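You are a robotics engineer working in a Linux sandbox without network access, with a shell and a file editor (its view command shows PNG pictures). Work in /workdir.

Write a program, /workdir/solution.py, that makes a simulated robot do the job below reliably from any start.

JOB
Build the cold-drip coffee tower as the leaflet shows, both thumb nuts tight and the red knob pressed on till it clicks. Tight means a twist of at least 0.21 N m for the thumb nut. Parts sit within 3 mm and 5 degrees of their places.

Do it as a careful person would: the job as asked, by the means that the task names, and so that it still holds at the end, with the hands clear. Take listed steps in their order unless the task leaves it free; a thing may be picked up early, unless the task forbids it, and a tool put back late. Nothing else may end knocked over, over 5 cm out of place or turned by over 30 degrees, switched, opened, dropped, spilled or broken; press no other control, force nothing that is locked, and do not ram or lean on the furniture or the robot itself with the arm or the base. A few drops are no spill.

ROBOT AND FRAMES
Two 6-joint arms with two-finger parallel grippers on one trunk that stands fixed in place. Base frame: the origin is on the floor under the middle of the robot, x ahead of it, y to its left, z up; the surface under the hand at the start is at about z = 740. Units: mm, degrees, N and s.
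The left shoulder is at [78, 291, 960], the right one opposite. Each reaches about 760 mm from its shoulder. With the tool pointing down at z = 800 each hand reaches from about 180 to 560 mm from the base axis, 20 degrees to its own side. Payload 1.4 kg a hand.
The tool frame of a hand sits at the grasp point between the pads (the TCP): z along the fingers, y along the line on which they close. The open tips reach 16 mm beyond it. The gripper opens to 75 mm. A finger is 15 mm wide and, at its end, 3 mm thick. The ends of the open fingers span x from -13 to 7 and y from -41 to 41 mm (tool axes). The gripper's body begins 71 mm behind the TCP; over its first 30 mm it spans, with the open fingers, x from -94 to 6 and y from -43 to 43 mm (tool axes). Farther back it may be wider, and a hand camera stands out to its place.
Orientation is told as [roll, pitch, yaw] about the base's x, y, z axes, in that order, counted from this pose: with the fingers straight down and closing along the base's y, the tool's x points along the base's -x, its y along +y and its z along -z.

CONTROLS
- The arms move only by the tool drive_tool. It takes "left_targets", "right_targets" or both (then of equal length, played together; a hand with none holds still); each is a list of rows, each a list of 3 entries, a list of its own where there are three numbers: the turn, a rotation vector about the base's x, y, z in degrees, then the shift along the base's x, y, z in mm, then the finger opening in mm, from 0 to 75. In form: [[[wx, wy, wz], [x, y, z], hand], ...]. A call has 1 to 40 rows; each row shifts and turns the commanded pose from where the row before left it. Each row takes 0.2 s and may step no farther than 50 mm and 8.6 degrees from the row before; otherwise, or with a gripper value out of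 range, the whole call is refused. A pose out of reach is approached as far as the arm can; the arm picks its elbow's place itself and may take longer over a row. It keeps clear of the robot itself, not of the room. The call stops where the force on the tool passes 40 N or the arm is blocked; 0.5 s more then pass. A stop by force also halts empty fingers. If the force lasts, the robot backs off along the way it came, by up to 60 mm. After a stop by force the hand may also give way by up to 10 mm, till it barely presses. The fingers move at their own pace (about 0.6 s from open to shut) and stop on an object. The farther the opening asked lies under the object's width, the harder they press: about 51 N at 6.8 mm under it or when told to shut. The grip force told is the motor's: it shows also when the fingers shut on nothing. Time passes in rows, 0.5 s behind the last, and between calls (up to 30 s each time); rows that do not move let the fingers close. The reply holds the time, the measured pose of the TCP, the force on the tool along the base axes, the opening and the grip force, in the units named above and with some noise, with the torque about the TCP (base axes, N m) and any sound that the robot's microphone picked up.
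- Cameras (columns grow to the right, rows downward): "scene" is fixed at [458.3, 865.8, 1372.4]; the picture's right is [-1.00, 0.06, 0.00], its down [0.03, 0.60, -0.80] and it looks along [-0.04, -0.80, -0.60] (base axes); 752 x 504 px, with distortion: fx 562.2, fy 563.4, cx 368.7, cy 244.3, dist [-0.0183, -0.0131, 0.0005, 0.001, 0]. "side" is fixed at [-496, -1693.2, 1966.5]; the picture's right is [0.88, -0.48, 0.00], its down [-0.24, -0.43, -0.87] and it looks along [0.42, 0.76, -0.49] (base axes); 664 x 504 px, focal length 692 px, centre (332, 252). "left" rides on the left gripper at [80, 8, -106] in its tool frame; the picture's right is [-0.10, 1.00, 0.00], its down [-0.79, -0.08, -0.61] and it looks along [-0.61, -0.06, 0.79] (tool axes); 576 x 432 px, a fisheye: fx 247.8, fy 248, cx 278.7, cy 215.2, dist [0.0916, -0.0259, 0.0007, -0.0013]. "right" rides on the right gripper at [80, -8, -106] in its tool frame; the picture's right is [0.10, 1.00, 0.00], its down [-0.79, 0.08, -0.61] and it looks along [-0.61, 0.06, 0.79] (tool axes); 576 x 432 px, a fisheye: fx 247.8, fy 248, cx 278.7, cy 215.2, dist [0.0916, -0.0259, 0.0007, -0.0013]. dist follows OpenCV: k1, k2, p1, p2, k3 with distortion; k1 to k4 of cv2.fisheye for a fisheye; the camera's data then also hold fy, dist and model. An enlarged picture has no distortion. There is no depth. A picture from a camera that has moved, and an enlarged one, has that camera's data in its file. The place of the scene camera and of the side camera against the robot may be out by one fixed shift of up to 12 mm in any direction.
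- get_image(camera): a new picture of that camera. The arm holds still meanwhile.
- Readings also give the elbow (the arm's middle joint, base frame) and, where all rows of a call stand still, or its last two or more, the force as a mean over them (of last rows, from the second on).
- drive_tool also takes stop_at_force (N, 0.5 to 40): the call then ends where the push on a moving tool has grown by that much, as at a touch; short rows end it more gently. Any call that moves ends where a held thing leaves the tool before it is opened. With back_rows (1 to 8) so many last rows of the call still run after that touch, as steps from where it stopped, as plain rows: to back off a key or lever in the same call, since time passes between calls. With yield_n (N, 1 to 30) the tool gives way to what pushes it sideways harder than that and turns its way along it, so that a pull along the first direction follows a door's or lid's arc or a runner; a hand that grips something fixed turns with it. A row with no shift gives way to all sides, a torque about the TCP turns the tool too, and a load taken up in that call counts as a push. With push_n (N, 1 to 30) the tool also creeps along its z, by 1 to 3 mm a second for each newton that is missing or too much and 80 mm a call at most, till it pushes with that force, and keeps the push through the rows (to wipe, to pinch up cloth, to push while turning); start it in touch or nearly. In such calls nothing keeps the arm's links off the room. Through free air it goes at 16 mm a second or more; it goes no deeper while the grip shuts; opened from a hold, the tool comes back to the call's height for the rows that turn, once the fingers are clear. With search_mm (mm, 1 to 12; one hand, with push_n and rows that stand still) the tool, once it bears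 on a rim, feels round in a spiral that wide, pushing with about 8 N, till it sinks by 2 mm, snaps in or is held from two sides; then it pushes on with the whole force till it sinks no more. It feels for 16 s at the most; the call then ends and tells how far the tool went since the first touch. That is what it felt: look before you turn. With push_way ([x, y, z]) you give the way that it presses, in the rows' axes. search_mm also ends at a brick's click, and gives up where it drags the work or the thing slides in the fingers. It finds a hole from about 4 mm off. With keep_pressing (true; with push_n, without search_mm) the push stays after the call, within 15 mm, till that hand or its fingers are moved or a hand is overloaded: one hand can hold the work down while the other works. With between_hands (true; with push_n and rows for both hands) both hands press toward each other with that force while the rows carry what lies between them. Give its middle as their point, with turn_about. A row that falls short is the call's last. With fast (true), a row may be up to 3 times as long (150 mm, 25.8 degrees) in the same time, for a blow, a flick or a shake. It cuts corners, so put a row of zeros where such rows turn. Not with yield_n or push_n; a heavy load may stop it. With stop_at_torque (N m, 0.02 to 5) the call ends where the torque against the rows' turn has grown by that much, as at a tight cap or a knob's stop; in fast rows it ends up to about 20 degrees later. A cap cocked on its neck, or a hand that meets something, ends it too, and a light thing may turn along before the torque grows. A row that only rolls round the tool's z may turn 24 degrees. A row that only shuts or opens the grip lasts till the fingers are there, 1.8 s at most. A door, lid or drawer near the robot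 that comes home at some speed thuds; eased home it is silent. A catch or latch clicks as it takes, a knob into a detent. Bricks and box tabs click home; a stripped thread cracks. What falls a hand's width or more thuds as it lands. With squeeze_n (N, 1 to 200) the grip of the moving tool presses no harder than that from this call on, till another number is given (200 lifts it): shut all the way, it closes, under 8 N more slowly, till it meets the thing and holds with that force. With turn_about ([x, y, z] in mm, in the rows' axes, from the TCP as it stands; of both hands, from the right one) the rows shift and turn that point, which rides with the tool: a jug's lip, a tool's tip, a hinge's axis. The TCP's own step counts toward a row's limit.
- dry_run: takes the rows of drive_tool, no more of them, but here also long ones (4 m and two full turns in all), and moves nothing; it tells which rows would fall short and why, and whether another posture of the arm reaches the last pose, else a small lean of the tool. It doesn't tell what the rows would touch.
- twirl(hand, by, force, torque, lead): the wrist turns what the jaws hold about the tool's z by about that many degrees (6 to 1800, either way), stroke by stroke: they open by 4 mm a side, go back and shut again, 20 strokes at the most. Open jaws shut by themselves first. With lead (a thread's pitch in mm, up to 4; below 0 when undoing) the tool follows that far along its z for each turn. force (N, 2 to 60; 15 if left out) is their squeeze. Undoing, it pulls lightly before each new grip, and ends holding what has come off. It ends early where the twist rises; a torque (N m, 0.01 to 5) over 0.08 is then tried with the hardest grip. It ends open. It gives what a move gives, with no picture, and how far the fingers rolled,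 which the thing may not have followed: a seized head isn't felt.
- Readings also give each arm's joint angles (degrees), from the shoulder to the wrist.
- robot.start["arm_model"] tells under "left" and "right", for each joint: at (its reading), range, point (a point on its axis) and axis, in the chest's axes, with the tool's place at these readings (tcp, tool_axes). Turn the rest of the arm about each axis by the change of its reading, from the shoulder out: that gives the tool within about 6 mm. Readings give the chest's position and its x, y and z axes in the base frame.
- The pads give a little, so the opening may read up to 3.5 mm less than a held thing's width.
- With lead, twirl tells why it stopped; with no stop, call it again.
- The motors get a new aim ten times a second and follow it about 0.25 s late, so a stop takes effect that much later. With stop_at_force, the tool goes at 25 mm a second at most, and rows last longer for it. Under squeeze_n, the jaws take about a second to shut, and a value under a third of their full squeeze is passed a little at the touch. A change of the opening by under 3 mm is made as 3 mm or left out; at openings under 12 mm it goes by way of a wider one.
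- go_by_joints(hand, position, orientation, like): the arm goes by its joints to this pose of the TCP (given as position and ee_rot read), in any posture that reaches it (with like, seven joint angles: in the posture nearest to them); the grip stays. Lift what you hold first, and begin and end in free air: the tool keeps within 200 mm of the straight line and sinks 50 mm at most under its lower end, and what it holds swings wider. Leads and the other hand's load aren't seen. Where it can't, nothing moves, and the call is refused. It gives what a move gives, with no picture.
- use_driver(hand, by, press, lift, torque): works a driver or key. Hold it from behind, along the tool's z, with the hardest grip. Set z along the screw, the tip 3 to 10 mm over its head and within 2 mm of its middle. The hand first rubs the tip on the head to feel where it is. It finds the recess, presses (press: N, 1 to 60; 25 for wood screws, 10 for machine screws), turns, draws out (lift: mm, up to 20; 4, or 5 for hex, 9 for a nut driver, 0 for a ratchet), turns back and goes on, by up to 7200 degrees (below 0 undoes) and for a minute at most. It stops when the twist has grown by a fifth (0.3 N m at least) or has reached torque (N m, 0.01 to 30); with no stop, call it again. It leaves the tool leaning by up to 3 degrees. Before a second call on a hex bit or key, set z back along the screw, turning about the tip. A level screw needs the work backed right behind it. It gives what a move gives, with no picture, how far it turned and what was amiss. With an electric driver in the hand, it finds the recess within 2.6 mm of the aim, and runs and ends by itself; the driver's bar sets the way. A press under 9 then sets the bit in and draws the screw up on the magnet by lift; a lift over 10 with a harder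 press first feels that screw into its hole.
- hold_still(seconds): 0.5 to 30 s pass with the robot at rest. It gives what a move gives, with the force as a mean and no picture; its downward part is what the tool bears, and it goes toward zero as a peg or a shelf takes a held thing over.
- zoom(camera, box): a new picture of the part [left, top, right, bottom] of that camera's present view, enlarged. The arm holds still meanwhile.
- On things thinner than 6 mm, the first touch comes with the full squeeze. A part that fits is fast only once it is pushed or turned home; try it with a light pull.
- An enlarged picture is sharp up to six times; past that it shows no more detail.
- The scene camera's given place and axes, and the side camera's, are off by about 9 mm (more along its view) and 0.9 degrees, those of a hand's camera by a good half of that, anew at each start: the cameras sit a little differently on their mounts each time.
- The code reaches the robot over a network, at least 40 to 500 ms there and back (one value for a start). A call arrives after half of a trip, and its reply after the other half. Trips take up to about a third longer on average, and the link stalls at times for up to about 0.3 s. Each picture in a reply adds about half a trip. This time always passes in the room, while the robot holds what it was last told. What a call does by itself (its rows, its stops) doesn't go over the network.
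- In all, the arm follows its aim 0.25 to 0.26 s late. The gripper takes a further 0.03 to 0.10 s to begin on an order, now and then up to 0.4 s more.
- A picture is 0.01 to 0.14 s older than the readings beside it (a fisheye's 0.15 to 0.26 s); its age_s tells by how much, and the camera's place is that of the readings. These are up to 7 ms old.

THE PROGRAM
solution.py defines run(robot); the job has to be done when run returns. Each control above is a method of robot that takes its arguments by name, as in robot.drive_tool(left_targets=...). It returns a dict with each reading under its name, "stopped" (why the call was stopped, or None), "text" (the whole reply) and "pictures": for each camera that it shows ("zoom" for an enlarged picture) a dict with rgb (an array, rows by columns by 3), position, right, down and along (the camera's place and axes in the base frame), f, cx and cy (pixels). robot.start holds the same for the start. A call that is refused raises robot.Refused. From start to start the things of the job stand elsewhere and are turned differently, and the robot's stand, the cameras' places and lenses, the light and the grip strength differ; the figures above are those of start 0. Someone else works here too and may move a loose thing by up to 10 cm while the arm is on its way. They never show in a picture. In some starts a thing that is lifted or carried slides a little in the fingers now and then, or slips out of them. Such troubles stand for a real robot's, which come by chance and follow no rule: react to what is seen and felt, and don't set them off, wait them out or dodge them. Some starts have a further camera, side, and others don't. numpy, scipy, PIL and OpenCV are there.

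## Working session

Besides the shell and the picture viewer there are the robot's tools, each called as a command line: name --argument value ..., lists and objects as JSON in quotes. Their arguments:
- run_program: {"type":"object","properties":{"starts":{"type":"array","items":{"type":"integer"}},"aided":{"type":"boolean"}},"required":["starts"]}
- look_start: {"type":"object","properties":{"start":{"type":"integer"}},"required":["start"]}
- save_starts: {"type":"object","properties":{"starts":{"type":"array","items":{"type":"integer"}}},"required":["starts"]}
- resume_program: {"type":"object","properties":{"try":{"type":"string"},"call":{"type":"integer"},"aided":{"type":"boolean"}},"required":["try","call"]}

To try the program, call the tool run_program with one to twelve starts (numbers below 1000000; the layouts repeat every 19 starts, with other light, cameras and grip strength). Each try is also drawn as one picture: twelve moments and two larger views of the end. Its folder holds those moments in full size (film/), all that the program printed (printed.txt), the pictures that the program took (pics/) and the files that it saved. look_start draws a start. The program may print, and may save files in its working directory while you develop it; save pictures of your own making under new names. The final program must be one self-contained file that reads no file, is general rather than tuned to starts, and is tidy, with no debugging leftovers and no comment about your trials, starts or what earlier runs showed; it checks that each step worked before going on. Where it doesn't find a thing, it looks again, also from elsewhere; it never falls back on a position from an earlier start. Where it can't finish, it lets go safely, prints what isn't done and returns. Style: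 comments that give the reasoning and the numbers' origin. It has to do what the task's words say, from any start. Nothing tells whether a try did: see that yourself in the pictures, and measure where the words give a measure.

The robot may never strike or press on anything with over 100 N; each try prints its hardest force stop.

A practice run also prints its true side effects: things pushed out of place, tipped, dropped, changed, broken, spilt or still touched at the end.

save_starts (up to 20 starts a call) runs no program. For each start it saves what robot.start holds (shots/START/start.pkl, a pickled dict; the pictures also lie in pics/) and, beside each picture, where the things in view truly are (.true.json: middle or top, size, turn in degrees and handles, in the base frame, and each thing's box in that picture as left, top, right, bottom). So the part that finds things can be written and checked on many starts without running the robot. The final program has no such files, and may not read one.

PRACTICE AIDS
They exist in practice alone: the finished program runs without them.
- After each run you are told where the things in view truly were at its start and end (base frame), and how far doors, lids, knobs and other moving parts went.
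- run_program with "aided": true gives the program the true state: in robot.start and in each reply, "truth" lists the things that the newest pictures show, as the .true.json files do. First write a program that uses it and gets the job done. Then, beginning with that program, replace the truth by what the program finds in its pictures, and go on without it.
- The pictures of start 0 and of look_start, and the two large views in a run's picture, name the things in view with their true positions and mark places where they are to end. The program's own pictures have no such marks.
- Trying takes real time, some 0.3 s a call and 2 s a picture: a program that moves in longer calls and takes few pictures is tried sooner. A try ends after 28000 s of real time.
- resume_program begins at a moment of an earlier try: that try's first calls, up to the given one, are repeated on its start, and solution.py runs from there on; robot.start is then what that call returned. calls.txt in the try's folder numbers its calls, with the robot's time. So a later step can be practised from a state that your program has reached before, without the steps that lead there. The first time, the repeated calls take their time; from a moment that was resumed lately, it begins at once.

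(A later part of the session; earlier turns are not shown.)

```bash
cd /workdir/dev; cat src/75_hands.py; cat src/70_plan.py
```

```text
# ---------------------------------------------------------------------------
# Taking and setting down
# ---------------------------------------------------------------------------

SQUEEZE = 40    # N; ample for parts of 100 g at most
HARDEST = 200   # lifts the limit on the squeeze
GUARD = 14      # N; a careful move ends at this push, which is just over the joints' friction


def grasp(arm, body, grip, hold, way):
    """Close in on a part and grip it. hold is the tool's pose in the part's axes, and way leads there from the hand."""
    def off(distance):
        return shifted(body.pose() @ hold, -distance * unit(way))

    def give_up(reason):
        arm.jaws(gaping(grip))
        arm.trust()
        arm.go(start)
        if not isinstance(body.parent, Arm):
            body.lose()
        raise Trouble(reason)

    start, planned = arm.pose(), body.pose()
    arm.jaws(gaping(grip))
    if not confirm(arm, body):
        give_up(f"the {body} is not where it was")
    if gap(planned, body.pose())[0] > 20:
        raise Trouble(f"the {body} has been moved")
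    arm.settle(off(np.linalg.norm(way)), within=3)
    arm.trust()
    if arm.go(off(8), stop_at_force=GUARD)["stopped"] or not confirm(arm, body, 1) or gap(arm.pose(), off(8))[0] > 20:
        give_up(f"the fingers did not get round the {body}")
    arm.settle(off(8))
    for _ in range(3):
        miss = off(0)[:3, 3] - arm.pose()[:3, 3]
        log('take miss', miss)
        if np.linalg.norm(miss) < 1.2:
            break
        arm.nudge(miss)
    slip = twist_between(arm.pose(), off(0))
    arm.grip = grip
    arm.jaws(0, squeeze_n=SQUEEZE)
    log('closed', arm.width, slip)
    if not arm.holds():
        give_up(f"the fingers did not close well on the {body}")
    # The jaws centre the part and square it, so only the error in the plane of the pads remains.
    arm.held = body
    body.put(arm, nudged(np.eye(4), slip * (1, 0, 1, 0, 1, 0)) @ inverse(hold), [0.25, 0.25, 0.25, 0.4, 0.4, 0.4])
    body.doubt_grip(1, 1.5)


def take(arm, body, grip, heading, footing=None):
    """Grip a part from above and lift it clear. A grip that is meant for a fallen part goes by a footing."""
    T, lift = grip.tool(body.pose() if footing is None else footing, heading), lift_of(body, grip)
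    hold = inverse(body.pose()) @ T
    arm.opening = min(arm.opening, gaping(grip))        # the room at the part was rated for no wider a hand
    bring(arm, grip.lifted(T, lift), T)
    grasp(arm, body, grip, hold, (T - grip.lifted(T, lift))[:3, 3])
    arm.trust()
    arm.go(grip.lifted(arm.pose(), lift), step=10)


def check_grip(arm):
    """Measure how the carried part now lies in the fingers."""
    if not measure_held(arm.cell.closeup(arm, arm.held.bounds(15)), arm.held, 3):
        raise Trouble(f"the {arm.held} is not as it should be in the fingers")


def release(arm, parent, rest, sigma, rise):
    """Open by a little, leave the part at this rest, and lift the hand off the way it came down."""
    body, arm.held = arm.held, None
    arm.jaws(min(OPEN, arm.grip.width + (4 if body.kind == "carafe" else 7)))      # the rods leave little room
    body.put(parent, rest, sigma)
    arm.trust()
    arm.go(arm.grip.lifted(arm.pose(), rise), step=10, rest=0)


def set_down(arm, goal, heading):
    """Stand the held part on the table."""
    body, lift = arm.held, lift_of(arm.held, arm.grip)

    def over(height):
        return arm.grip.lifted(arm.placing(goal, heading), height)

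    bring(arm, over(lift), over(0))
    measure_held(arm.cell.closeup(arm, body.bounds(15)), body, 3)
    arm.settle(over(lift), within=3)
    arm.trust()
    if not arm.go(over(8), step=12, stop_at_force=GUARD)["stopped"]:
        arm.settle(over(8))
        arm.nudge((0, 0, -11), stop_at_force=6)
    log('set down at', body.pose()[:3, 3], lean_of(body.pose()))
    T = body.pose()
    release(arm, None, upright(*T[:2, 3], yaw_of(T)), ON_TABLE * 2, lift)
    if not confirm(arm, body):
        body.lose()
        raise Trouble(f"the {body} does not stand where it was put")


def put_aside(arm):
    """Stand the held part on a free spot, where it can be gripped afresh."""
    body, grip = arm.held, arm.grip
    room = Room(arm, [body], alone=True)
    for goal in free_spots(arm.cell, body, (420, arm.sign * 120), ()):
        heading = stance(room, grip, goal, lift_of(body, grip), gaping(grip))[1]
        if heading is not None:
            return set_down(arm, goal, heading)
    raise Trouble(f"there is no room to put the {body} down")


def hand_over(giver):
    """Pass the held part to the other hand, which takes it by a usual grip."""
    cell, body, taker = giver.cell, giver.held, giver.cell.other(giver)
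    park(taker)
    T, grip, hold = meeting(giver)
    log('meeting', T[:3, 3], giver.solve(T), grip, taker.solve(T @ body.relative() @ hold))
    bring(giver, T)
    check_grip(giver)
    taker.jaws(gaping(grip))
    taking = body.pose() @ hold
    if not any(cell.travel(taker, taking @ STANDOFF, margin) for margin in (18, 8)):
        raise Trouble(f"the {taker.side} arm finds no way")
    grasp(taker, body, grip, hold, (taking - taking @ STANDOFF)[:3, 3])
    giver.held = None
    giver.jaws(min(OPEN, giver.grip.width + 8))
    giver.trust()
    giver.go(giver.pose() @ STANDOFF, step=8)
    check_grip(taker)


def pick_up(cell, body):
    """Stand a fallen part up by a usual grip, or take it as it lies, so that the other hand can get such a grip.

    Where something is in the way, it is tried nearer to its ends and from a little aside.
    """
    if relocate(cell, body):
        return
    T, waist = body.pose(), body.shape.waist
    for roll, share in itertools.product((0, 18, -18, 35, -35), (0, 0.25, -0.25)):
        options, along = [], share * (waist.z1 - waist.z0)
        footing = nudged(T, (0, 0, along, 0, 0, roll)) @ inverse(T) @ body.footing()
        for arm, grip in itertools.product(cell.arms, fallen_grips(body)):
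            room = Room(arm, [body], alone=True)
            for heading in grip.headings(footing):
                score, _ = stance(room, grip, footing, lift_of(body, grip), gaping(grip), [heading])
                options += [(score, arm, grip, heading)] * bool(np.isfinite(score))
        for _, arm, grip, heading in sorted(options, key=lambda option: -option[0])[:8]:
            if second_holds(grip, inverse(grip.tool(footing, heading)) @ T, body):
                log('pick up', body.name, arm.side, grip, heading, roll, share)
                return take(arm, body, grip, heading, footing)
    make_room(cell, body)


def relocate(cell, body, avoid=(), finish=None):
    """Move a part to a free spot. Returns False if there is no way to."""
    plan, goal = fetch_plan(Planner(cell, body), avoid, finish)
    if plan is None:
        return False
    log('relocate', body.name, body.pose()[:2, 3], goal[:2, 3], yaw_of(goal), plan.score, plan.arm.side, plan[2:])
    take(plan.arm, body, plan.grip, plan.take)
    set_down(plan.arm, goal, plan.give)
    return True


def make_room(cell, body):
    """For a part that no hand can get at: move a loose one from beside it, the nearest that can be moved."""
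    points = body.balls()[:, :2]
    loose = [other for other in cell.things() if other.name in STEPS and other.kind != "valve"
             and other is not body and other not in cell.tower() and not other.fallen()]
    gaps = {other: other.distance(points).min() for other in loose}
    around = [upright(*body.middle()[:2], yaw) for yaw in (0, 60, 120)]     # keeps 100 mm round it free
    if not any(relocate(cell, other, around) for other in sorted(loose, key=gaps.get) if gaps[other] < 70):
        raise Trouble(f"the {body} is out of reach")


# ---------------------------------------------------------------------------
# Bringing the base to its site
# ---------------------------------------------------------------------------

def at_site(cell):
    T = cell.bodies["base"].pose()
    return (np.abs(T[:2, 3] - cell.site[:2, 3]) < 12).all() and abs(wrapped(yaw_of(T) - yaw_of(cell.site), 180)) < 6


def skim(cell, holds):
    """Carry the gripped base along these tool poses, 6 mm over the top so that it cannot fall, and stand it down.

    Its weight bends the soft wrists, which would swing the slab by up to 30 mm. So the aims lead
    by what the readings show to be missing, till the top takes the weight again.
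    """
    ways, leads = {}, {arm: 0 for arm in cell.arms}
    for arm, poses in holds.items():
        arm.trust()
        offset = arm.angles - arm.solve(poses[0])       # how the grip differs from the plan; it fades on the way
        ways[arm] = np.array([arm.solve(raised(T, 6)) for T in poses]) + np.linspace(offset, 0, len(poses))
    for _ in range(4):
        cell.drive({arm: between(arm.aim, arm.chain.tool(way[0] + leads[arm]), 5, 3) for arm, way in ways.items()})
        leads = {arm: leads[arm] + way[0] - arm.angles for arm, way in ways.items()}
        log('lead', [(twist_between(arm.chain.tool(way[0]), arm.read), arm.force) for arm, way in ways.items()])
    cell.drive({arm: [arm.chain.tool(angles + leads[arm]) for angles in way] for arm, way in ways.items()})
    log('carried', leads.values(), [twist_between(arm.chain.tool(way[-1]), arm.read) for arm, way in ways.items()])
    cell.drive({arm: arm.line(poses[-1], 3) for arm, poses in holds.items()})
    log('stood', [twist_between(poses[-1], arm.pose()) for arm, poses in holds.items()])


def move_base(cell):
    """Clear the base's way, take it by both rods and carry it to its site."""
    base = cell.bodies["base"]
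    while (found := base_way(cell))[1]:
        way, parts = found
        if not any(relocate(cell, body, way) for body in sorted(parts, key=lambda body: -body.shape.height)):
            make_room(cell, parts[0])
    holds = rod_holds(cell, found[0])
    if holds is None:
        raise Trouble("the base is out of reach")

    def both(poses, **options):
        for arm in cell.arms:
            arm.trust()
        return cell.drive({arm: [arm.chain.tool(arm.solve(T)) for T in poses(arm)] for arm in cell.arms}, **options)

    def behind(T):
        """30 mm back from the rod, level."""
        return shifted(T, -30 * unit(T[:3, 2] * (1, 1, 0)))

    def confirm_base(doubt):
        if not any([confirm(arm, base, doubt) for arm in cell.arms]):
            base.lose()
            raise Trouble("the base is not where it was")

    planned = base.pose()
    for arm in cell.arms:
        arm.opening = 34
        bring(arm, behind(holds[arm][0]))
    confirm_base(3)
    if gap(planned, base.pose())[0] > 15:
        raise Trouble("the base has been moved")
    change = base.pose() @ inverse(planned)
    for _ in range(2):
        both(lambda arm: between(arm.pose(), change @ holds[arm][0], 10, 6))
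    for arm in cell.arms:
        cell.measure(cell.closeup(arm, carry(arm.pose(), ring(40, 0))), base)
    change = base.pose() @ inverse(planned)
    for arm in cell.arms:
        arm.settle(change @ holds[arm][0])
        arm.opening = 0
    cell.drive({arm: [arm.aim] for arm in cell.arms}, rest=6, squeeze_n=20)
    log('rods', [arm.width for arm in cell.arms])
    if all(3 < arm.width < 11 for arm in cell.arms):
        skim(cell, holds)
        rods = [carry(arm.pose(), PADS)[:2] for arm in cell.arms]
        x, y = rods[0] - rods[1]
        log('moved', rods, [arm.width for arm in cell.arms])
        base.put(None, upright(*np.mean(rods, axis=0), np.degrees(np.arctan2(y, x))), ON_TABLE * (4, 4, 1, 1, 1, 3))
    for arm in cell.arms:
        arm.opening = 34
    cell.drive({arm: [arm.aim] for arm in cell.arms})
    both(lambda arm: between(arm.pose(), behind(arm.pose()), 10, 6))
    confirm_base(1)
    if not at_site(cell):
        raise Trouble("the base is not at its site")
# ---------------------------------------------------------------------------
# Choosing arm and grip
# ---------------------------------------------------------------------------

class Grip(collections.namedtuple("Grip", "tilt tip pad width offset turn", defaults=((0, 0), None))):
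    """A way to hold a standing part between level jaws. The hand leans along with a part that leans.

    The fingertips are tip mm over its foot and the pad point (tool axes) is on its axis, or
    offset from it along and across the heading. A turn ties the heading to the part's own.
    """

    def tool(self, part, heading):
        R = attitude(heading, self.tilt)
        place = rot((0, 0, heading)) @ (*self.offset, 0) - R @ self.pad
        place[2] = self.tip - min(R[2] @ (6, 0, 16), R[2] @ (-5, 0, 16))
        return part @ upright(0, 0, -yaw_of(part), 0) @ pose(place, R)

    def lifted(self, T, height):
        """The tool pose T, so much higher.

        A hand that leans back rises along its fingers, away from the robot; one with slanting jaws along its pads.
        """
        if self.tilt < 0 and T[2, 2] < -0.8:
            return shifted(T, height * T[:3, 2] / T[2, 2])
        return shifted(T, height * unit((0, 0, 1) - T[:3, 1] * T[2, 1] * (abs(T[2, 1]) > 0.1)))

    def headings(self, part):
        if self.turn is None:
            return np.arange(-135, 136, 15)
        return wrapped(yaw_of(part) + self.turn + np.array([0, 180]))


def grips(tilts, *rest):
    return [Grip(tilt, *rest) for tilt in tilts]


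# Grips in order of preference. Tilting the hand lengthens its reach, and the camera under it sets
# the limit. A long spacer needs 65 degrees for the hand to pass beside the rod; at 27 the hand just
# fits between the rods over a shelf; a nut is turned about the upright hand's axis.
TIPS, PADS = (1.5, 0, 12), (-3, 0, 3)       # pad points for flat parts and for tall ones
GRIPS = {
    "long": grips((68, 74), 73, PADS, 18),
    "short": grips((45, 35, 55, 25, 68), 45, PADS, 18),
    "carafe": grips((25, 15), 60, PADS, 56),
    "cup": grips((45, 55, 35), 44, PADS, 56),
    "reservoir": grips((45, 55, 35, 25), 52, PADS, 56),
    "mesh": grips((24, 32), 19, TIPS, 13),
    "disc": grips((35, 42), 8.5, TIPS, 56),
    "collar": grips((30, 40, 15), 8.5, TIPS, 56),
    "lid": grips((32, 42), 8.5, TIPS, 56),
    "valve": grips((45, 55, 35), 77, (-1, 0, 7), 8),
    "knob": grips((25, 35, 42), 3, TIPS, 24),
    "nut": grips((0,), 4.5, (0, 0, 12), 28),
    "shelf": grips((27,), 2.5, TIPS, 56, (0, 0), 0),
}
# Further grips that only serve to bring a part within reach: flat ones for far parts, and ones that
# lean back for parts close to the robot. A shelf can also be held between its middle hole and one end.
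ANY_TILT = (20, 5, 42, 48, -10, -22)
FETCH = {
    "long": grips((50, 35, 20), 73, PADS, 18),
    "carafe": grips((40, 55, 65, 0, -15), 55, PADS, 56),
    "cup": grips((20, 5, 65, -15), 44, PADS, 56),
    "reservoir": grips((10, 65, -15), 52, PADS, 56),
    "mesh": grips((45, 10, 55, -10, -22), 19, TIPS, 13),
    "disc": grips(ANY_TILT, 8.5, TIPS, 56),
    "collar": grips(ANY_TILT, 8.5, TIPS, 56),
    "lid": grips(ANY_TILT, 8.5, TIPS, 56),
    "knob": grips(ANY_TILT, 3, TIPS, 24),
    "nut": grips(ANY_TILT, 4.5, TIPS, 28),
    "shelf": grips(ANY_TILT, 2.5, TIPS, 56, (0, 0), 0) + grips((42,), 2.5, TIPS, 56, (-40, 0), 0)
    + [Grip(tilt, 2.5, TIPS, 62, (0, side * 49), 90) for tilt in ANY_TILT for side in (1, -1)],
}


def usual_grips(body):
    return GRIPS[body.kind] + FETCH.get(body.kind, [])


def fallen_grips(body):
    """Grips across the waist of a part that lies or stands on its head, with the fingertips 7 mm past its middle."""
    waist, lean = body.shape.waist, body.posture()
    middle = carry(body.shape.resting(lean), (0, 0, waist.middle))[2]
    return grips((*ANY_TILT, 32), max(middle - 7, 1), TIPS, 2 * waist.radius, (0, 0), None if lean == 180 else 0)


Plan = collections.namedtuple("Plan", "score arm grip take give")       # take and give are headings
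STANDOFF = pose((0, 0, -65))        # from so far back along its fingers one hand closes in on the other


def gaping(grip):
    """The opening with which to come down over a part: 9 mm a side, where the gripper has as much."""
    return min(OPEN, grip.width + 18)


def stance(room, grip, part, rise, opening, headings=None):
    """The best heading from which to hold a part at this pose and on its way up by rise, with its score.

    Gaps count up to 14 mm. The lowest pose is rated 4 mm up, as the fingertips are meant to come that
    close to what the part stands on. The highest needs 7 mm, as the hand gets there before it has looked.
    Postures near a joint's limit or with a bent wrist count less.
    """
    arm, options = room.arm, []
    heights = np.linspace(4, rise, int(rise / 35) + 2)
    for heading in headings or grip.headings(part):
        poses = [grip.lifted(grip.tool(part, heading), height) for height in heights]
        angles = np.array([arm.solve(T) for T in (poses[0], poses[-1])])
        leeway = min(map(arm.leeway, angles))
        if leeway > 2:
            ease = -30 / leeway - np.abs(angles[:, 4]).max() / 25 - np.abs(angles[:, 5]).max() / 90
            options.append((ease, heading, poses))
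    best = (-np.inf, None)
    for ease, heading, poses in sorted(options, key=lambda option: -option[0]):
        if ease + 14 < best[0]:
            break
        gaps = []
        for T in poses:
            gaps.append(min(room.clearance(T, opening), 14))
            if gaps[-1] < (7 if T is poses[-1] else 0.5):
                break
        else:
            best = max(best, (ease + (np.mean(gaps) + min(gaps)) / 2, heading))
    return best


def lift_of(body, grip):
    """How far over its grip the hand waits, and lifts the part: the fingertips clear its top by 25 mm."""
    if body.fallen():       # the fingertips go some 7 mm past its middle
        return (body.middle() - body.footing()[:3, 3])[2] + 32
    return max(body.shape.height - grip.tip, 10) + 25


class Planner:
    """Rates the ways to take one part from pose to pose, with the other arm thought out of the way."""

    def __init__(self, cell, body):
        self.cell, self.body, self.known = cell, body, {}
        self.rooms = [Room(arm, [body], alone=True) for arm in cell.arms]

    def stance(self, room, grip, part, rise):
        key = (room.arm.side, grip, part.tobytes(), rise)
            opening = grip.width + 6 if rise else gaping(grip)
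            self.known[key] = stance(room, grip, part, rise or lift_of(self.body, grip), opening)

    def best(self, start, goal, rise=None):
        """The best plan, or None. A rise is given for a place on the tower, and limits the grips."""
        plans, choice = [], GRIPS[self.body.kind] if rise else usual_grips(self.body)
        for room, (rank, grip) in itertools.product(self.rooms, enumerate(choice)):
            taking, take = self.stance(room, grip, start, None)
            if take is not None:
                giving, give = self.stance(room, grip, goal, rise)
                if give is not None:
                    crossing = max(0, -room.arm.sign * start[1, 3], -room.arm.sign * goal[1, 3]) / 100
                    plans.append(Plan(taking + giving - 0.3 * rank - crossing, room.arm, grip, take, give))
        return max(plans, key=lambda plan: plan.score, default=None)


def second_holds(grip, in_hand, body):
    """How the other hand can take a part that is held so: as score, grip and its tool pose in the part's axes."""
    holds, own = [], hand_balls(grip.width, 6)
    for (rank, other), spin in itertools.product(enumerate(usual_grips(body)), range(0, 360, 15)):
        hold = other.tool(np.eye(4), spin)
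        T, gaps = in_hand @ hold, [8]
        # The other hand comes in open, and this one leaves open, each along its own fingers.
        for coming, leaving in ((0, 0), (12, 0), (30, 0), (0, 1), (0, 12), (0, 30)):
            between_hands = inverse(T @ pose((0, 0, -coming))) @ pose((0, 0, -leaving))
            balls = carry_balls(between_hands, hand_balls(grip.width + 8, 6) if leaving else own)
            gaps.append(hand_gap(other.width if leaving else gaping(other), balls))
            if gaps[-1] < 2:
                break
        else:
            holds.append((min(gaps) - 0.2 * rank, other, hold))
    return sorted(holds, key=lambda each: -each[0])[:25]


def meeting(giver):
    """A low place over free ground for both hands to meet: the giver's tool pose, the taker's grip and its hold."""
    cell, body, taker = giver.cell, giver.held, giver.cell.other(giver)
    holds, options = second_holds(giver.grip, body.relative(), body), []
    # Only about one in 200 of these places, headings, tilts and rolls suits both arms.
    draws = cell.chance.uniform((340, -250, 850, -120, 0, -120), (570, 250, 1080, 15, 115, 120), (3000, 6))
    for x, y, z, heading, tilt, roll in draws:
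        T = pose((x, y, z), attitude(giver.sign * heading, tilt) @ rot((0, 0, roll)))
        leeway = giver.leeway(giver.solve(T))
        if leeway > 10 and tower_gap(cell.site, T[:2, 3]) > 40:
            for score, grip, hold in holds:
                least = min(leeway, taker.leeway(taker.chain.angles(T @ body.relative() @ hold)[0]))
                if least > 12:
                    options.append((score - 60 / least - z / 60, T, grip, hold))
    for _, T, grip, hold in sorted(options, key=lambda option: -option[0]):
        taking = T @ body.relative() @ hold
        rooms = [Room(arm, [body], alone=True) for arm in (giver, taker)]
        rooms[0].balls = np.vstack([rooms[0].balls, taker.chain.balls(taker.chain.angles(taking)[0])])
        if all(room.rate([at, at @ STANDOFF]) > 15 for room, at in zip(rooms, (T, taking))):
            room, waiting = rooms[1], taking @ STANDOFF
            room.balls = np.vstack([room.balls, giver.balls(T), body.balls(T @ body.relative())])
            if room.clearance(waiting) > 6 and room.route(taker.solve(waiting), 18):
                return T, grip, hold
    raise Trouble(f"the hands find no way to pass the {body}")


def tower_gap(site, points):
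    """How far points of the table lie outside the ground that the tower and the low hands round it need."""
    return slab_distance((190, 150), site, points + (20, 0))


def free_spots(cell, body, near, avoid):
    """Poses on the top with room for the body and the fingers round it, roomy ones by the point near first.

    None is on the tower's ground, or within 20 mm of the base at a pose in avoid.
    """
    grid = np.stack(np.meshgrid(np.arange(240, 581, 20.0), np.arange(-460, 461, 20.0)), axis=-1).reshape(-1, 2)
    others = [other for other in cell.things()
              if other is not body and other.parent is None and other.kind != "leaflet"]
    spots = []
    for yaw in (90, 60, 120, 30, 150, 0) if body.shape.slab else (0,):
        points = grid[:, None] + carry(upright(0, 0, yaw), body.shape.balls[:, :3])[:, :2]
        room = np.min([other.distance(points).min(axis=1) for other in others], axis=0)
        free = (room > 14) & (tower_gap(cell.site, points) > 10).all(axis=1) & cell.on_top(points, 20).all(axis=1)
        for T in avoid:
            free &= (slab_distance(SHAPES["base"].slab, T, points) > 20).all(axis=1)
        cost = np.linalg.norm((grid - near) / (1, 1.5), axis=1) - 3 * np.minimum(room, 45)
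        spots += [(cost[i], upright(*grid[i], yaw)) for i in np.flatnonzero(free)]
    return [T for _, T in sorted(spots, key=lambda spot: spot[0])]


def fetch_plan(planner, avoid, finish):
    """A plan and a goal to bring the body to a free spot; finish, if given, has to find a plan from there."""
    start, rated = planner.body.pose(), []
    near = (420, 0 if finish else np.clip(start[1, 3], -200, 200))
    for order, goal in enumerate(free_spots(planner.cell, planner.body, near, avoid)[:300]):
        onward = finish(goal) if finish else Plan(0, *[None] * 4)
        plan = onward and planner.best(start, goal)
        if plan:
            rated.append((plan.score + onward.score - 0.1 * order, plan, goal))
            if len(rated) == 8:
                break
    return max(rated, key=lambda each: each[0], default=(0, None, None))[1:]


def base_way(cell):
    """Poses that take the base to its site, turning it early or late so as to meet the fewest parts.

    Returns them, and the parts that have to give way first.
    """
    start, options = cell.bodies["base"].pose(), []
    turn = wrapped(yaw_of(cell.site) - yaw_of(start), 180)
    share = np.linspace(0, 1, int(max(gap(start, cell.site)[0] / 8, abs(turn) / 3)) + 2)
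    for first, last in ((0, 1), (0.4, 1), (0, 0.6), (0.8, 1)):
        way = [upright(*(start + s * (cell.site - start))[:2, 3],
                       yaw_of(start) + turn * np.clip((s - first) / (last - first), 0, 1)) for s in share]
        cost, parts = 0, []
        for body in cell.things():
            if body.parent is None and body.kind != "base":
                points = carry(body.pose(), np.linspace((0, -210, 0), (0, 210, 0)) if body.kind == "leaflet"
                               else body.shape.balls[:, :3])[:, :2]
                gaps = [slab_distance(SHAPES["base"].slab, T, points).min() for T in way]
                shortfall = min(14, gaps[0] - 1) - min(gaps)
                if body.kind in ("leaflet", "rack"):
                    cost += max(shortfall, 0)
                elif shortfall > 0 or tower_gap(cell.site, points).min() <= 0:
                    cost, parts = cost + 1, parts + [body]
        options.append((cost, way, parts))
    return min(options, key=lambda option: option[0])[1:]


def rod_holds(cell, way):
    """Per arm, the tool poses that hold one of the base's rods all along its way, or None.

    The base is too heavy for one hand and would swivel in it. The rods are held above its centre
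    of gravity, and they turn between the pads, so each hand may keep to its own best heading.
    """
    base, options = cell.bodies["base"], []
    checks = [*range(0, len(way) - 1, 4), len(way) - 1]
    for arm in cell.arms:
        x = ROD * arm.sign * np.sign(way[-1][1, 0])
        rods, room = [T @ pose((x, 0, 0)) for T in way], Room(arm, [base], alone=True)
        others, rated = room.balls, []
        for tilt, first, last in itertools.product((60, 45, 75), (0, -25, 25), (0, -20, 20)):
            poses = [Grip(tilt, 180, PADS, 8).tool(rod, arm.bearing(rod[:3, 3]) + bend)
                     for rod, bend in zip(rods, np.linspace(first, last, len(rods)))]
            gaps = [25]
            for i in checks:
                balls = base.balls(way[i])
                room.balls = np.vstack([others, balls[np.abs(base.shape.balls[:, 0] - x) > 1]])
                gaps.append(room.rate([poses[i]], 30))
                if gaps[-1] < 5:
                    break
            else:
                rated.append((min(gaps) - (abs(first) + abs(last) + abs(tilt - 60)) / 10, poses))
        options.append(sorted(rated, key=lambda each: -each[0]))
    left, right = cell.arms
    for (_, lefts), (_, rights) in sorted(itertools.product(*options), key=lambda pair: -pair[0][0] - pair[1][0]):
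        if all(ball_gap(left.balls(lefts[i], 30), right.balls(rights[i], 30)) > 5 for i in checks):
            return {left: lefts, right: rights}
    return None
```

```bash
cd /workdir/dev; cat src/80_tower.py
```

```text
# ---------------------------------------------------------------------------
# Putting parts on the tower. The fits leave half a millimetre and the chamfers
# catch one more, so each entry is steered by both hands' cameras.
# ---------------------------------------------------------------------------

def measure_tower(cell, view, but=None):
    """Fit the tower as one piece. A poor fit may be the camera's fault, or the tower may have been shoved."""
    if view is None:
        return False
    base = cell.bodies["base"]
    parts = [body for body in cell.tower() if body.kind not in ("base", "mesh") and body is not but]
    shifts = ((base, 0), (view.camera.parent, 4), (base, 4), (base, 15))
    return cell.remeasure(view, base, [functools.partial(who.doubt, mm, mm / 2) for who, mm in shifts], 0.5, parts)


class Fitting:
    """The held part on its way down through its gates."""

    DRIVEN = False      # whether the part needs more than its weight to go home
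    ENTERED = 4         # mm under a gate at which the part is surely in; a rod's tip tapers over 3

    def __init__(self, arm, heading):
        self.arm, self.cell, self.body, self.heading = arm, arm.cell, arm.held, heading
        self.step, self.base = STEPS[self.body.name], arm.cell.bodies["base"]
        self.support = self.cell.bodies[self.step.gates[0][0]]
        self.waiting = self.tool(self.step.gates[0][1] + 20)

    def withdraw(self):
        """Lift the hand straight up, to where it waited over the first gate."""
        arm = self.arm
        arm.trust()
        arm.go(raised(arm.pose(), max(self.waiting[2, 3] - arm.pose()[2, 3], 0)), step=10, stop_at_force=GUARD)

    def axis(self, height):
        """The point, at this height over the table, on the axis of what the part is to go on or in."""
        foot = STEPS[self.support.name].foot if self.support is not self.base else 0
        return carry(self.support.pose(), (self.step.x, 0, height - foot))

    def place(self, height):
        """The part's pose with its foot at this height on the axis."""
        return pose(self.axis(height), self.base.pose()[:3, :3])

    def tool(self, height):
        return self.arm.placing(self.place(height), self.heading)

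    def foot(self):
        return self.body.pose()[:3, 3]

    def height(self):
        return (self.foot() - self.axis(0))[2]

    def frame(self, gate, wide=True):
        """Points round the gate and the part over it. A wide frame takes in both rods, as one alone is ambiguous."""
        radius, top = max(self.body.shape.radius + 8, 35), min(self.body.shape.height + 10, 70)
        rods = carry(self.base.pose(), rectangle(-ROD - 10, ROD + 10, -5, 5, min(gate, ROD_TOP) - 25))
        return np.vstack([ring(radius, z) + self.axis(gate) for z in (-25, 5, top)] + [rods] * wide)

    def inspect(self, gate, doubt=0.7):
        """Measure the part against the tower with both cameras."""
        self.base.doubt(0.6, 0.4)
        seen = False
        for arm in (self.cell.other(self.arm), self.arm):
            view = self.cell.closeup(arm, np.vstack([self.frame(gate, arm is not self.arm), self.body.bounds(5)]))
            if measure_tower(self.cell, view):
                if self.support is not self.base:
                    self.cell.measure(view, self.support, most=4)
                seen |= measure_held(view, self.body, 0 if seen else doubt)
        log('inspect', self.foot() - self.axis(gate), 'lean', round(lean_of(self.body.pose()), 1), 'yaw', wrapped(yaw_of(self.body.pose()) - yaw_of(self.base.pose()), 180).round(1))
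        if not seen:
            raise Trouble(f"the {self.body} is not as it should be in the fingers")

    def centre(self, target):
        """Bring the foot to this point. Each small move ends a little off by chance, so it may take a few."""
        for _ in range(5):
            miss = target - self.foot()
            if np.linalg.norm(miss * (1, 1, 0.3)) < 0.5:
                return
            self.arm.nudge(miss * 0.8, self.foot())
            log('centre', self.foot() - target)

    def square(self, gate):
        """Bring the part upright just over the gate, as the cameras see it. A degree moves a shelf's holes by 1 mm."""
        limit = 0.5 if self.body.shape.slab else 1.3
        for count in range(3):
            distance, angle = gap(self.arm.pose(), self.tool(gate + 4))
            if distance < 4 and angle < limit + 0.3 * count:
                break
            self.arm.settle(self.tool(gate + 4), within=min(limit, 1), tries=2)
            self.inspect(gate)

    def enter(self, gate):
        """Take the foot through a gate. A part that lands on the rim is lifted again, never forced.

        The fits may err the same way each time, so further tries sway ever wider on their way down.
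        A shelf has to find two holes at once, so it is also turned to and fro.
        """
        arm, enough = self.arm, min(self.ENTERED, max(2.2, gate - self.step.foot - 2))
        for count in range(8):
            if self.has_slid():
                raise Trouble(f"the {self.body} has slid in the fingers")
            self.square(gate)
            self.centre(self.axis(gate + 2))
            way = self.axis(gate - enough - 3) - self.foot()
            if count or self.body.shape.slab:
                arm.wriggle(way, self.foot(), min(1.5 + 0.3 * count, 3), 3.5 * bool(self.body.shape.slab))
            else:
                arm.nudge(way, self.foot(), stop_at_force=GUARD)
            log('down', self.foot() - self.axis(gate), self.arm.force)
            self.inspect(gate)
            depth = gate - self.height()
            if depth > enough and np.linalg.norm(self.foot() - self.axis(gate - depth)) < 4:
                return
            arm.nudge((0, 0, enough + 7), self.foot())
            self.inspect(gate)
        raise Trouble(f"the {self.body} does not go in")

    def lower(self, height):
        """Go on down what guides the part, to this height.

        It has to be upright before it gets deep, or it jams. A jam bends the soft wrist and tips the tower
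        well before the force shows it. So the hand goes down in stages, and back again if it lags in one.
        """
        arm = self.arm
        for _ in range(3):
            arm.trust()
            levels = np.linspace(self.height(), height, int(abs(self.height() - height) / 5) + 2)[1:]
            path = [arm.chain.tool(arm.solve(self.tool(level))) for level in levels]
            path[:1] = between(arm.aim, path[0], 5, 1.5)
            for first in range(0, len(path), 3):
                start = arm.aim
                stopped = self.cell.drive({arm: path[first:first + 3]}, stop_at_force=GUARD)["stopped"]
                log('lowering', self.foot() - self.axis(0), (arm.read - arm.aim)[:3, 3], arm.force)
                if (stopped or (arm.read - arm.aim)[2, 3] > 7) and self.height() > height + 2.5:
                    self.cell.drive({arm: between(arm.aim, start, 5, 6)})
                    raise Trouble(f"the {self.body} sticks on its way down")
            if self.height() < height + 2.5:
                return

    def busy(self):
        """Poses that the working hand will pass through."""
        return [self.tool(height) for height in np.linspace(self.step.foot, self.step.gates[0][1] + 40, 4)]

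    def post(self, gate, busy):
        """Send the other hand to watch the gate, or else out of the way."""
        other = self.cell.other(self.arm)
        if not watch(other, self.frame(gate, False), busy, self.arm.camera.pose()[:3, 3]):
            log('no observer')
            park(other)

    def pass_gates(self):
        for count, (name, gate) in enumerate(self.step.gates):
            if count:
                self.lower(gate + 6)
            self.support = self.cell.bodies[name]
            self.post(gate, self.busy())
            self.inspect(gate, 2 if count else 4)
            self.enter(gate)

    def has_slid(self):
        """Whether the part has slid so far in the fingers that the hand lacks the room or the reach to bring it home.

        Each press on a rim turns it by a degree. The valve rod cannot be put down, but has ample room round it.
        """
        arm, heights = self.arm, np.linspace(self.step.foot + 4, self.step.gates[0][1] + 12, 8)
        poses, planned = [self.tool(z) for z in heights], [arm.grip.tool(self.place(z), self.heading) for z in heights]
        room = Room(arm, [self.body], alone=True)
        spare, meant = (min(room.clearance(T, arm.grip.width + 6) for T in each) for each in (poses, planned))
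        stuck = spare < min(meant - 3, 0.5) or min(arm.leeway(arm.solve(T)) for T in poses) < 0
        log('slid?', np.round(gap(poses[0], planned[0]), 1), round(spare, 1), round(meant, 1), stuck)
        return self.body.kind != "valve" and (stuck or max(gap(poses[0], planned[0])) > 12)

    def seat(self):
        """Lower the part till it rests."""
        self.lower(self.step.foot + 2)
        for _ in range(3):
            self.arm.nudge(self.axis(self.step.foot - 2) - self.foot(), self.foot(), stop_at_force=6)
            log('seated', self.foot() - self.axis(self.step.foot), self.arm.force)
            if self.height() < self.step.foot + 0.7:
                break

    def rest(self):
        """The part's place on its support."""
        return inverse(self.support.pose()) @ pose(self.axis(self.step.foot), self.support.pose()[:3, :3])

    def let_go(self):
        rise = max(self.step.gates[0][1] + 12 - self.step.foot, lift_of(self.body, self.arm.grip))
        self.base.doubt(0.5, 0.3)
        release(self.arm, self.support, self.rest(), np.full(6, 0.3), rise)

    def find(self):
        """Measure the loose part at its place with an open mind, if need be from a second side.

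        It counts as lost if it is not about there.
        """
        cell, body, other, eye = self.cell, self.body, self.cell.other(self.arm), None
        self.base.doubt(0.6, 0.4)
        for _ in range(2):
            body.put(self.support, self.rest(), [1.5, 1.5, 3, 3, 3, 1])
            watch(other, body.bounds(5), [self.arm.pose()], eye)
            seen, eye = False, other.camera.pose()[:3, 3]
            for arm in (other, self.arm):
                view = cell.closeup(arm, np.vstack([self.frame(self.step.foot, arm is other), body.bounds(5)]))
                seen |= measure_tower(cell, view, but=body) and cell.measure(view, body, least=0.5) > 0
            log('check', seen, twist_between(self.rest(), body.relative()), np.sqrt(np.diag(cell.belief.cov)[body.slot]))
            if seen and self.height() > self.step.foot - 3:     # a lower fit has taken the support for the part
                return True
        body.lose()
        return False

    def in_place(self):
        """The task's 3 mm and 5 degrees. What it sits in centres the part, so only height and lean can be wrong."""
        return self.height() < self.step.foot + 3 and lean_of(self.body.pose()) < 5

    def done(self):
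        return self.find() and self.in_place()

    def regrip(self):
        """Take hold of the part again where it sits on the tower."""
        arm, body = self.arm, self.body
        T, lift = arm.grip.tool(self.place(self.height()), self.heading), lift_of(body, arm.grip)
        arm.jaws(gaping(arm.grip))
        arm.trust()
        arm.go(raised(T, lift), step=10, stop_at_force=GUARD)
        grasp(arm, body, arm.grip, inverse(body.pose()) @ T, (0, 0, -lift))

    def complete(self):
        """Finish the step, with the part held over its first gate or already on the tower."""
        if self.arm.held:
            self.pass_gates()
        elif self.DRIVEN or not self.in_place():
            self.regrip()
        if self.arm.held:
            self.seat()
            self.let_go()
            if not self.done():
                raise Trouble(f"the {self.body} does not sit in its place")
        # A seated part has less play than its measurement has error, and that error would bias all later fits.
        self.body.put(self.support, self.rest(), [0.4, 0.4, 0.3, 0.4, 0.4, 0.4])


class Screwing(Fitting):
    """A thumb nut. The strokes are the program's own, as only it knows where the tool's axis truly is."""

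    DRIVEN = True
    ENTERED = 2.5
    LEAD = 1.25 / 360   # mm per degree of the M8 thread
    START = 219.5       # the nut drops to this height before its thread takes
    FREE = 1950         # degrees that it surely turns freely, of the 2150 from there to the shelf
    TIGHT = 0.26        # N m; the task's 0.21 and 0.05 for the error of the readings. From 0.3 on the tower may spin.

    def __init__(self, arm, heading):
        super().__init__(arm, heading)
        room = Room(arm, [self.body], alone=True)

        def possible(heading):
            T = self.hand(heading, self.START)
            return arm.leeway(arm.solve(T)) > 1.2 and abs(arm.solve(T)[5]) < 110 and room.clearance(T, 38) > 2

        # A stroke runs clockwise seen from above, over 150 degrees at the most.
        first = last = heading
        for _ in range(30):
            first += 5 * (first - last < 150 and possible(first + 5))
            last -= 5 * (first - last < 150 and possible(last - 5))
        self.first, self.span = first, max(first - last, 30)
        self.turned, self.drag, self.twists = 0, [0.03], [0, 0]
        log('stroke', first, last)

    def hand(self, heading, height):
        return self.arm.grip.tool(pose(self.axis(height)), heading)

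    def sweep(self, start, end, press=0.0, rest=3):
        """Turn the hand about the rod between two points of the stroke. Returns whether nothing stopped it."""
        arm, turns = self.arm, np.linspace(start, end, int(abs(end - start) / 7.5) + 2)
        path = [arm.chain.tool(arm.solve(self.hand(self.first - turn, self.height() - press))) for turn in turns]
        reply = self.cell.drive({arm: between(arm.aim, path[0], 5, 6) + path[1:]}, rest)
        log('sweep', start, end, arm.force, arm.twist, arm.width)
        return not reply["stopped"]

    def go_back(self, end, turned):
        """Open at this point of the stroke, having turned so far; return to its beginning and measure the nut."""
        arm, cell = self.arm, self.cell
        height = max(min(self.height(), self.START) - turned * self.LEAD, self.step.foot)
        self.turned += turned
        arm.held = None
        arm.jaws(38)
        self.body.put(self.base, pose((self.step.x, 0, height)), [0.2, 0.2, 0.5, 0.3, 0.3, 0.1])
        arm.trust()
        self.sweep(end, 0)
        self.base.doubt(0.6, 0.4)
        for each in (cell.other(arm), arm):
            view = cell.closeup(each, self.frame(ROD_TOP, each is not arm))
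            if measure_tower(cell, view):
                cell.measure(view, self.body, least=0.5)
        log('nut at', self.body.relative()[:3, 3], self.turned, yaw_of(self.base.pose()))
        arm.settle(self.hand(self.first, self.height()), tries=2)

    def tight(self):
        """One reading of the twist scatters by 0.03 N m, so the two highest count."""
        return np.mean(sorted(self.twists)[-2:]) >= self.TIGHT

    def stroke(self, squeeze, step, patience):
        """Grip and turn by steps, till the twist has been up for so many of them. Returns whether it was."""
        arm, end, twists = self.arm, 0, [0]
        arm.jaws(0, squeeze_n=squeeze)
        if not arm.holds():
            arm.jaws(38)
            self.body.lose()
            raise Trouble("the nut is not on its rod")
        # A twist that falls again means that the pads slip or the tower spins.
        while end < self.span and sum(twist > 0.1 for twist in twists) < patience and twists[-1] > max(twists) - 0.1:
            # For a second after a turn, the wrist's own friction still shows in the twist.
            last, end = end, min(end + step, self.span)
            if not self.sweep(last, end, *((2.5, 8) if squeeze == HARDEST else (1, 3))):
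                break
            twists.append(arm.twist - np.median(self.drag))
            if twists[-1] < 0.1:
                self.drag.append(arm.twist)
            elif squeeze == HARDEST:
                self.twists.append(twists[-1])
                if self.tight():
                    break
        self.go_back(end, end)
        return max(twists) > 0.1

    def seat(self):
        """Run the nut down and tighten it. On the shelf, its twist grows by 0.017 N m per degree."""
        self.arm.nudge((0, 0, min(self.START - 1 - self.height(), 0)), self.foot(), stop_at_force=6)
        self.post(ROD_TOP, [self.hand(self.first - turn, self.START) for turn in np.linspace(0, self.span, 6)])
        self.go_back(self.first - self.heading, 0)
        while self.turned < 1.6 * self.FREE:
            # Pads that slip on a seated nut soon walk off it, so the steps are short where it may be home.
            near = self.turned + self.span > self.FREE or self.height() - self.span * self.LEAD < self.step.foot + 1
            if self.stroke(SQUEEZE, 20 if near else self.span, 1) and near:
                break
        for _ in range(5):
            self.stroke(HARDEST, 4, 6)
            log('twist', np.round(sorted(self.twists)[-3:], 2), self.body.relative()[2, 3])
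            if self.tight():
                return
        raise Trouble("the nut does not come tight")

    def let_go(self):
        self.arm.trust()
        self.arm.go(raised(self.arm.pose(), 30), step=10, rest=0)


class Pressing(Fitting):
    """The knob. It slides onto the valve rod freely but for the last 2 mm."""

    DRIVEN = True
    MOST = 33   # N; push fits need 30 at the most, and a call stops at 40

    def __init__(self, arm, heading):
        super().__init__(arm, heading)
        self.since = len(self.cell.sounds)

    def done(self):
        """The click is the proof. From then on the knob must not be lifted, as the valve rod would come along."""
        return any(word in sound for sound in self.cell.sounds[self.since:] for word in ("snap", "click"))

    def seat(self):
        arm = self.arm
        self.lower(self.step.foot + 3)
        eased = raised(arm.aim, -2.5)
        for _ in range(30):
            if self.done() or arm.force[2] > self.MOST:
                break
            # The soft arm turns part of a push aside, which could tip the tower, so it gives way to that.
            stopped = arm.nudge((*np.clip(0.4 * arm.force[:2], -1.5, 1.5), -2), self.foot(), rest=3)["stopped"]
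            log('press', arm.force, self.height())
            if stopped:
                eased = arm.aim
                break
        self.cell.drive({arm: between(arm.aim, eased, 5, 6)})


def way_onto(cell, name):
    """A step's place on the tower, and how high over it the part has to come in."""
    step = STEPS[name]
    return cell.bodies["base"].pose() @ pose((step.x, 0, step.foot)), step.gates[0][1] + 12 - step.foot


def mount_plan(cell, name):
    """The plan for this step, or None; and a function that plans it from any other start.

    Of two equal parts, the one that is easier to take gets the step's name.
    """
    (goal, rise), options = way_onto(cell, name), []
    for body in cell.things():
        if body.kind == cell.bodies[name].kind and body not in cell.tower():
            planner = Planner(cell, body)
            plan = planner.best(body.pose(), goal, rise)
            options.append((plan.score if plan else -gap(body.pose(), goal)[0], plan, planner))
    _, plan, planner = max(options, key=lambda option: option[0])
    cell.rename(planner.body, name)
    return plan, lambda start: planner.best(start, goal, rise)


def fetch(cell, name):
    """Get the step's part into a hand that can take it to its place. Returns that arm and its heading there."""
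    for arm in cell.arms:
        if arm.held:
            heading = stance(Room(arm, [arm.held], alone=True), arm.grip, *way_onto(cell, name), arm.grip.width + 6)[1]
            if heading is None:
                raise Trouble(f"the {arm.side} arm cannot take the {arm.held} to its place")
            return arm, heading
    for _ in range(4):
        plan, finish = mount_plan(cell, name)
        if plan:
            log('plan', name, round(plan.score, 1), plan.arm.side, plan[2:])
            take(plan.arm, cell.bodies[name], plan.grip, plan.take)
            return plan.arm, plan.give
        if not relocate(cell, cell.bodies[name], finish=finish):
            make_room(cell, cell.bodies[name])
    raise Trouble(f"no arm can take the {cell.bodies[name]} to its place")


def mount(cell, name):
    """Put a part in its place. One that slips over the tower may well drop onto its place all the same."""
    arm, heading = fetch(cell, name)
    fitting = {"nut": Screwing, "knob": Pressing}.get(arm.held.kind, Fitting)(arm, heading)
    bring(arm, fitting.waiting, *fitting.busy())
    for tries_left in (2, 1, 0):
        try:
            return fitting.complete()
        except Trouble:
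            log('TROUBLE fitting', __import__('sys').exception())
            fitting.withdraw()
            if not tries_left or (arm.held and fitting.has_slid()) or (fitting.body.lost and not fitting.find()):
                raise


# ---------------------------------------------------------------------------
# The job
# ---------------------------------------------------------------------------

def free_hands(cell):
    """Stand any held part on the table, the right way up. The valve rod cannot stand, so it stays in the hand."""
    for arm in cell.arms:
        if arm.held and arm.grip not in usual_grips(arm.held):
            hand_over(arm)
    for arm in cell.arms:
        if arm.held and arm.held.kind != "valve":
            put_aside(arm)


def tidy(cell, name):
    """Before a step: find what is lost, right what has fallen, and have the bare base at its site."""
    free_hands(cell)
    for body in cell.bodies.values():
        if body.lost:
            seek(cell, body)
        for tries_left in range(6, -1, -1):
            if body.fallen() and (body.kind != "valve" or name == "valve"):
                if not tries_left:
                    raise Trouble(f"the {body} cannot be stood up")
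                pick_up(cell, body)
                free_hands(cell)
    if len(cell.tower()) == 1 and not at_site(cell):
        move_base(cell)


def carry_out(cell, name):
    """Do one step. After a mishap, sort things out and begin it again, unless the same one keeps coming back."""
    mishaps = []
    while True:
        checkpoint(cell, name)  # dev
        try:
            tidy(cell, name)
            return mount(cell, name)
        except Trouble as trouble:
            log('TROUBLE', name, trouble)
            mishaps.append(str(trouble))
            if mishaps.count(str(trouble)) == 4 or len(mishaps) == 12 or cell.bodies[name] in cell.tower():
                raise


def clear_away(arm):
    """Take the hand out of the way. A part that it still holds is put aside, or at least lowered till it touches."""
    with contextlib.suppress(Trouble):
        if arm.held:
            put_aside(arm)
    with contextlib.suppress(Trouble):
        if arm.held:
            drop = arm.held.middle()[2] - TABLE
            arm.trust()
            arm.go(raised(arm.pose(), -drop), step=5, stop_at_force=6)
            release(arm, None, arm.held.pose(), ON_TABLE, drop)
        park(arm)


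def run(robot):
    cell, steps = Cell(robot), list(STEPS)
    try:
        survey(cell)
        while steps:
            carry_out(cell, steps[0])
            log('DONE', steps[0])
            steps.pop(0)
    except Trouble as trouble:
        print(f"Stopped: {trouble}. Not done: {', '.join(steps)}.")
    for arm in cell.arms:
        clear_away(arm)
```

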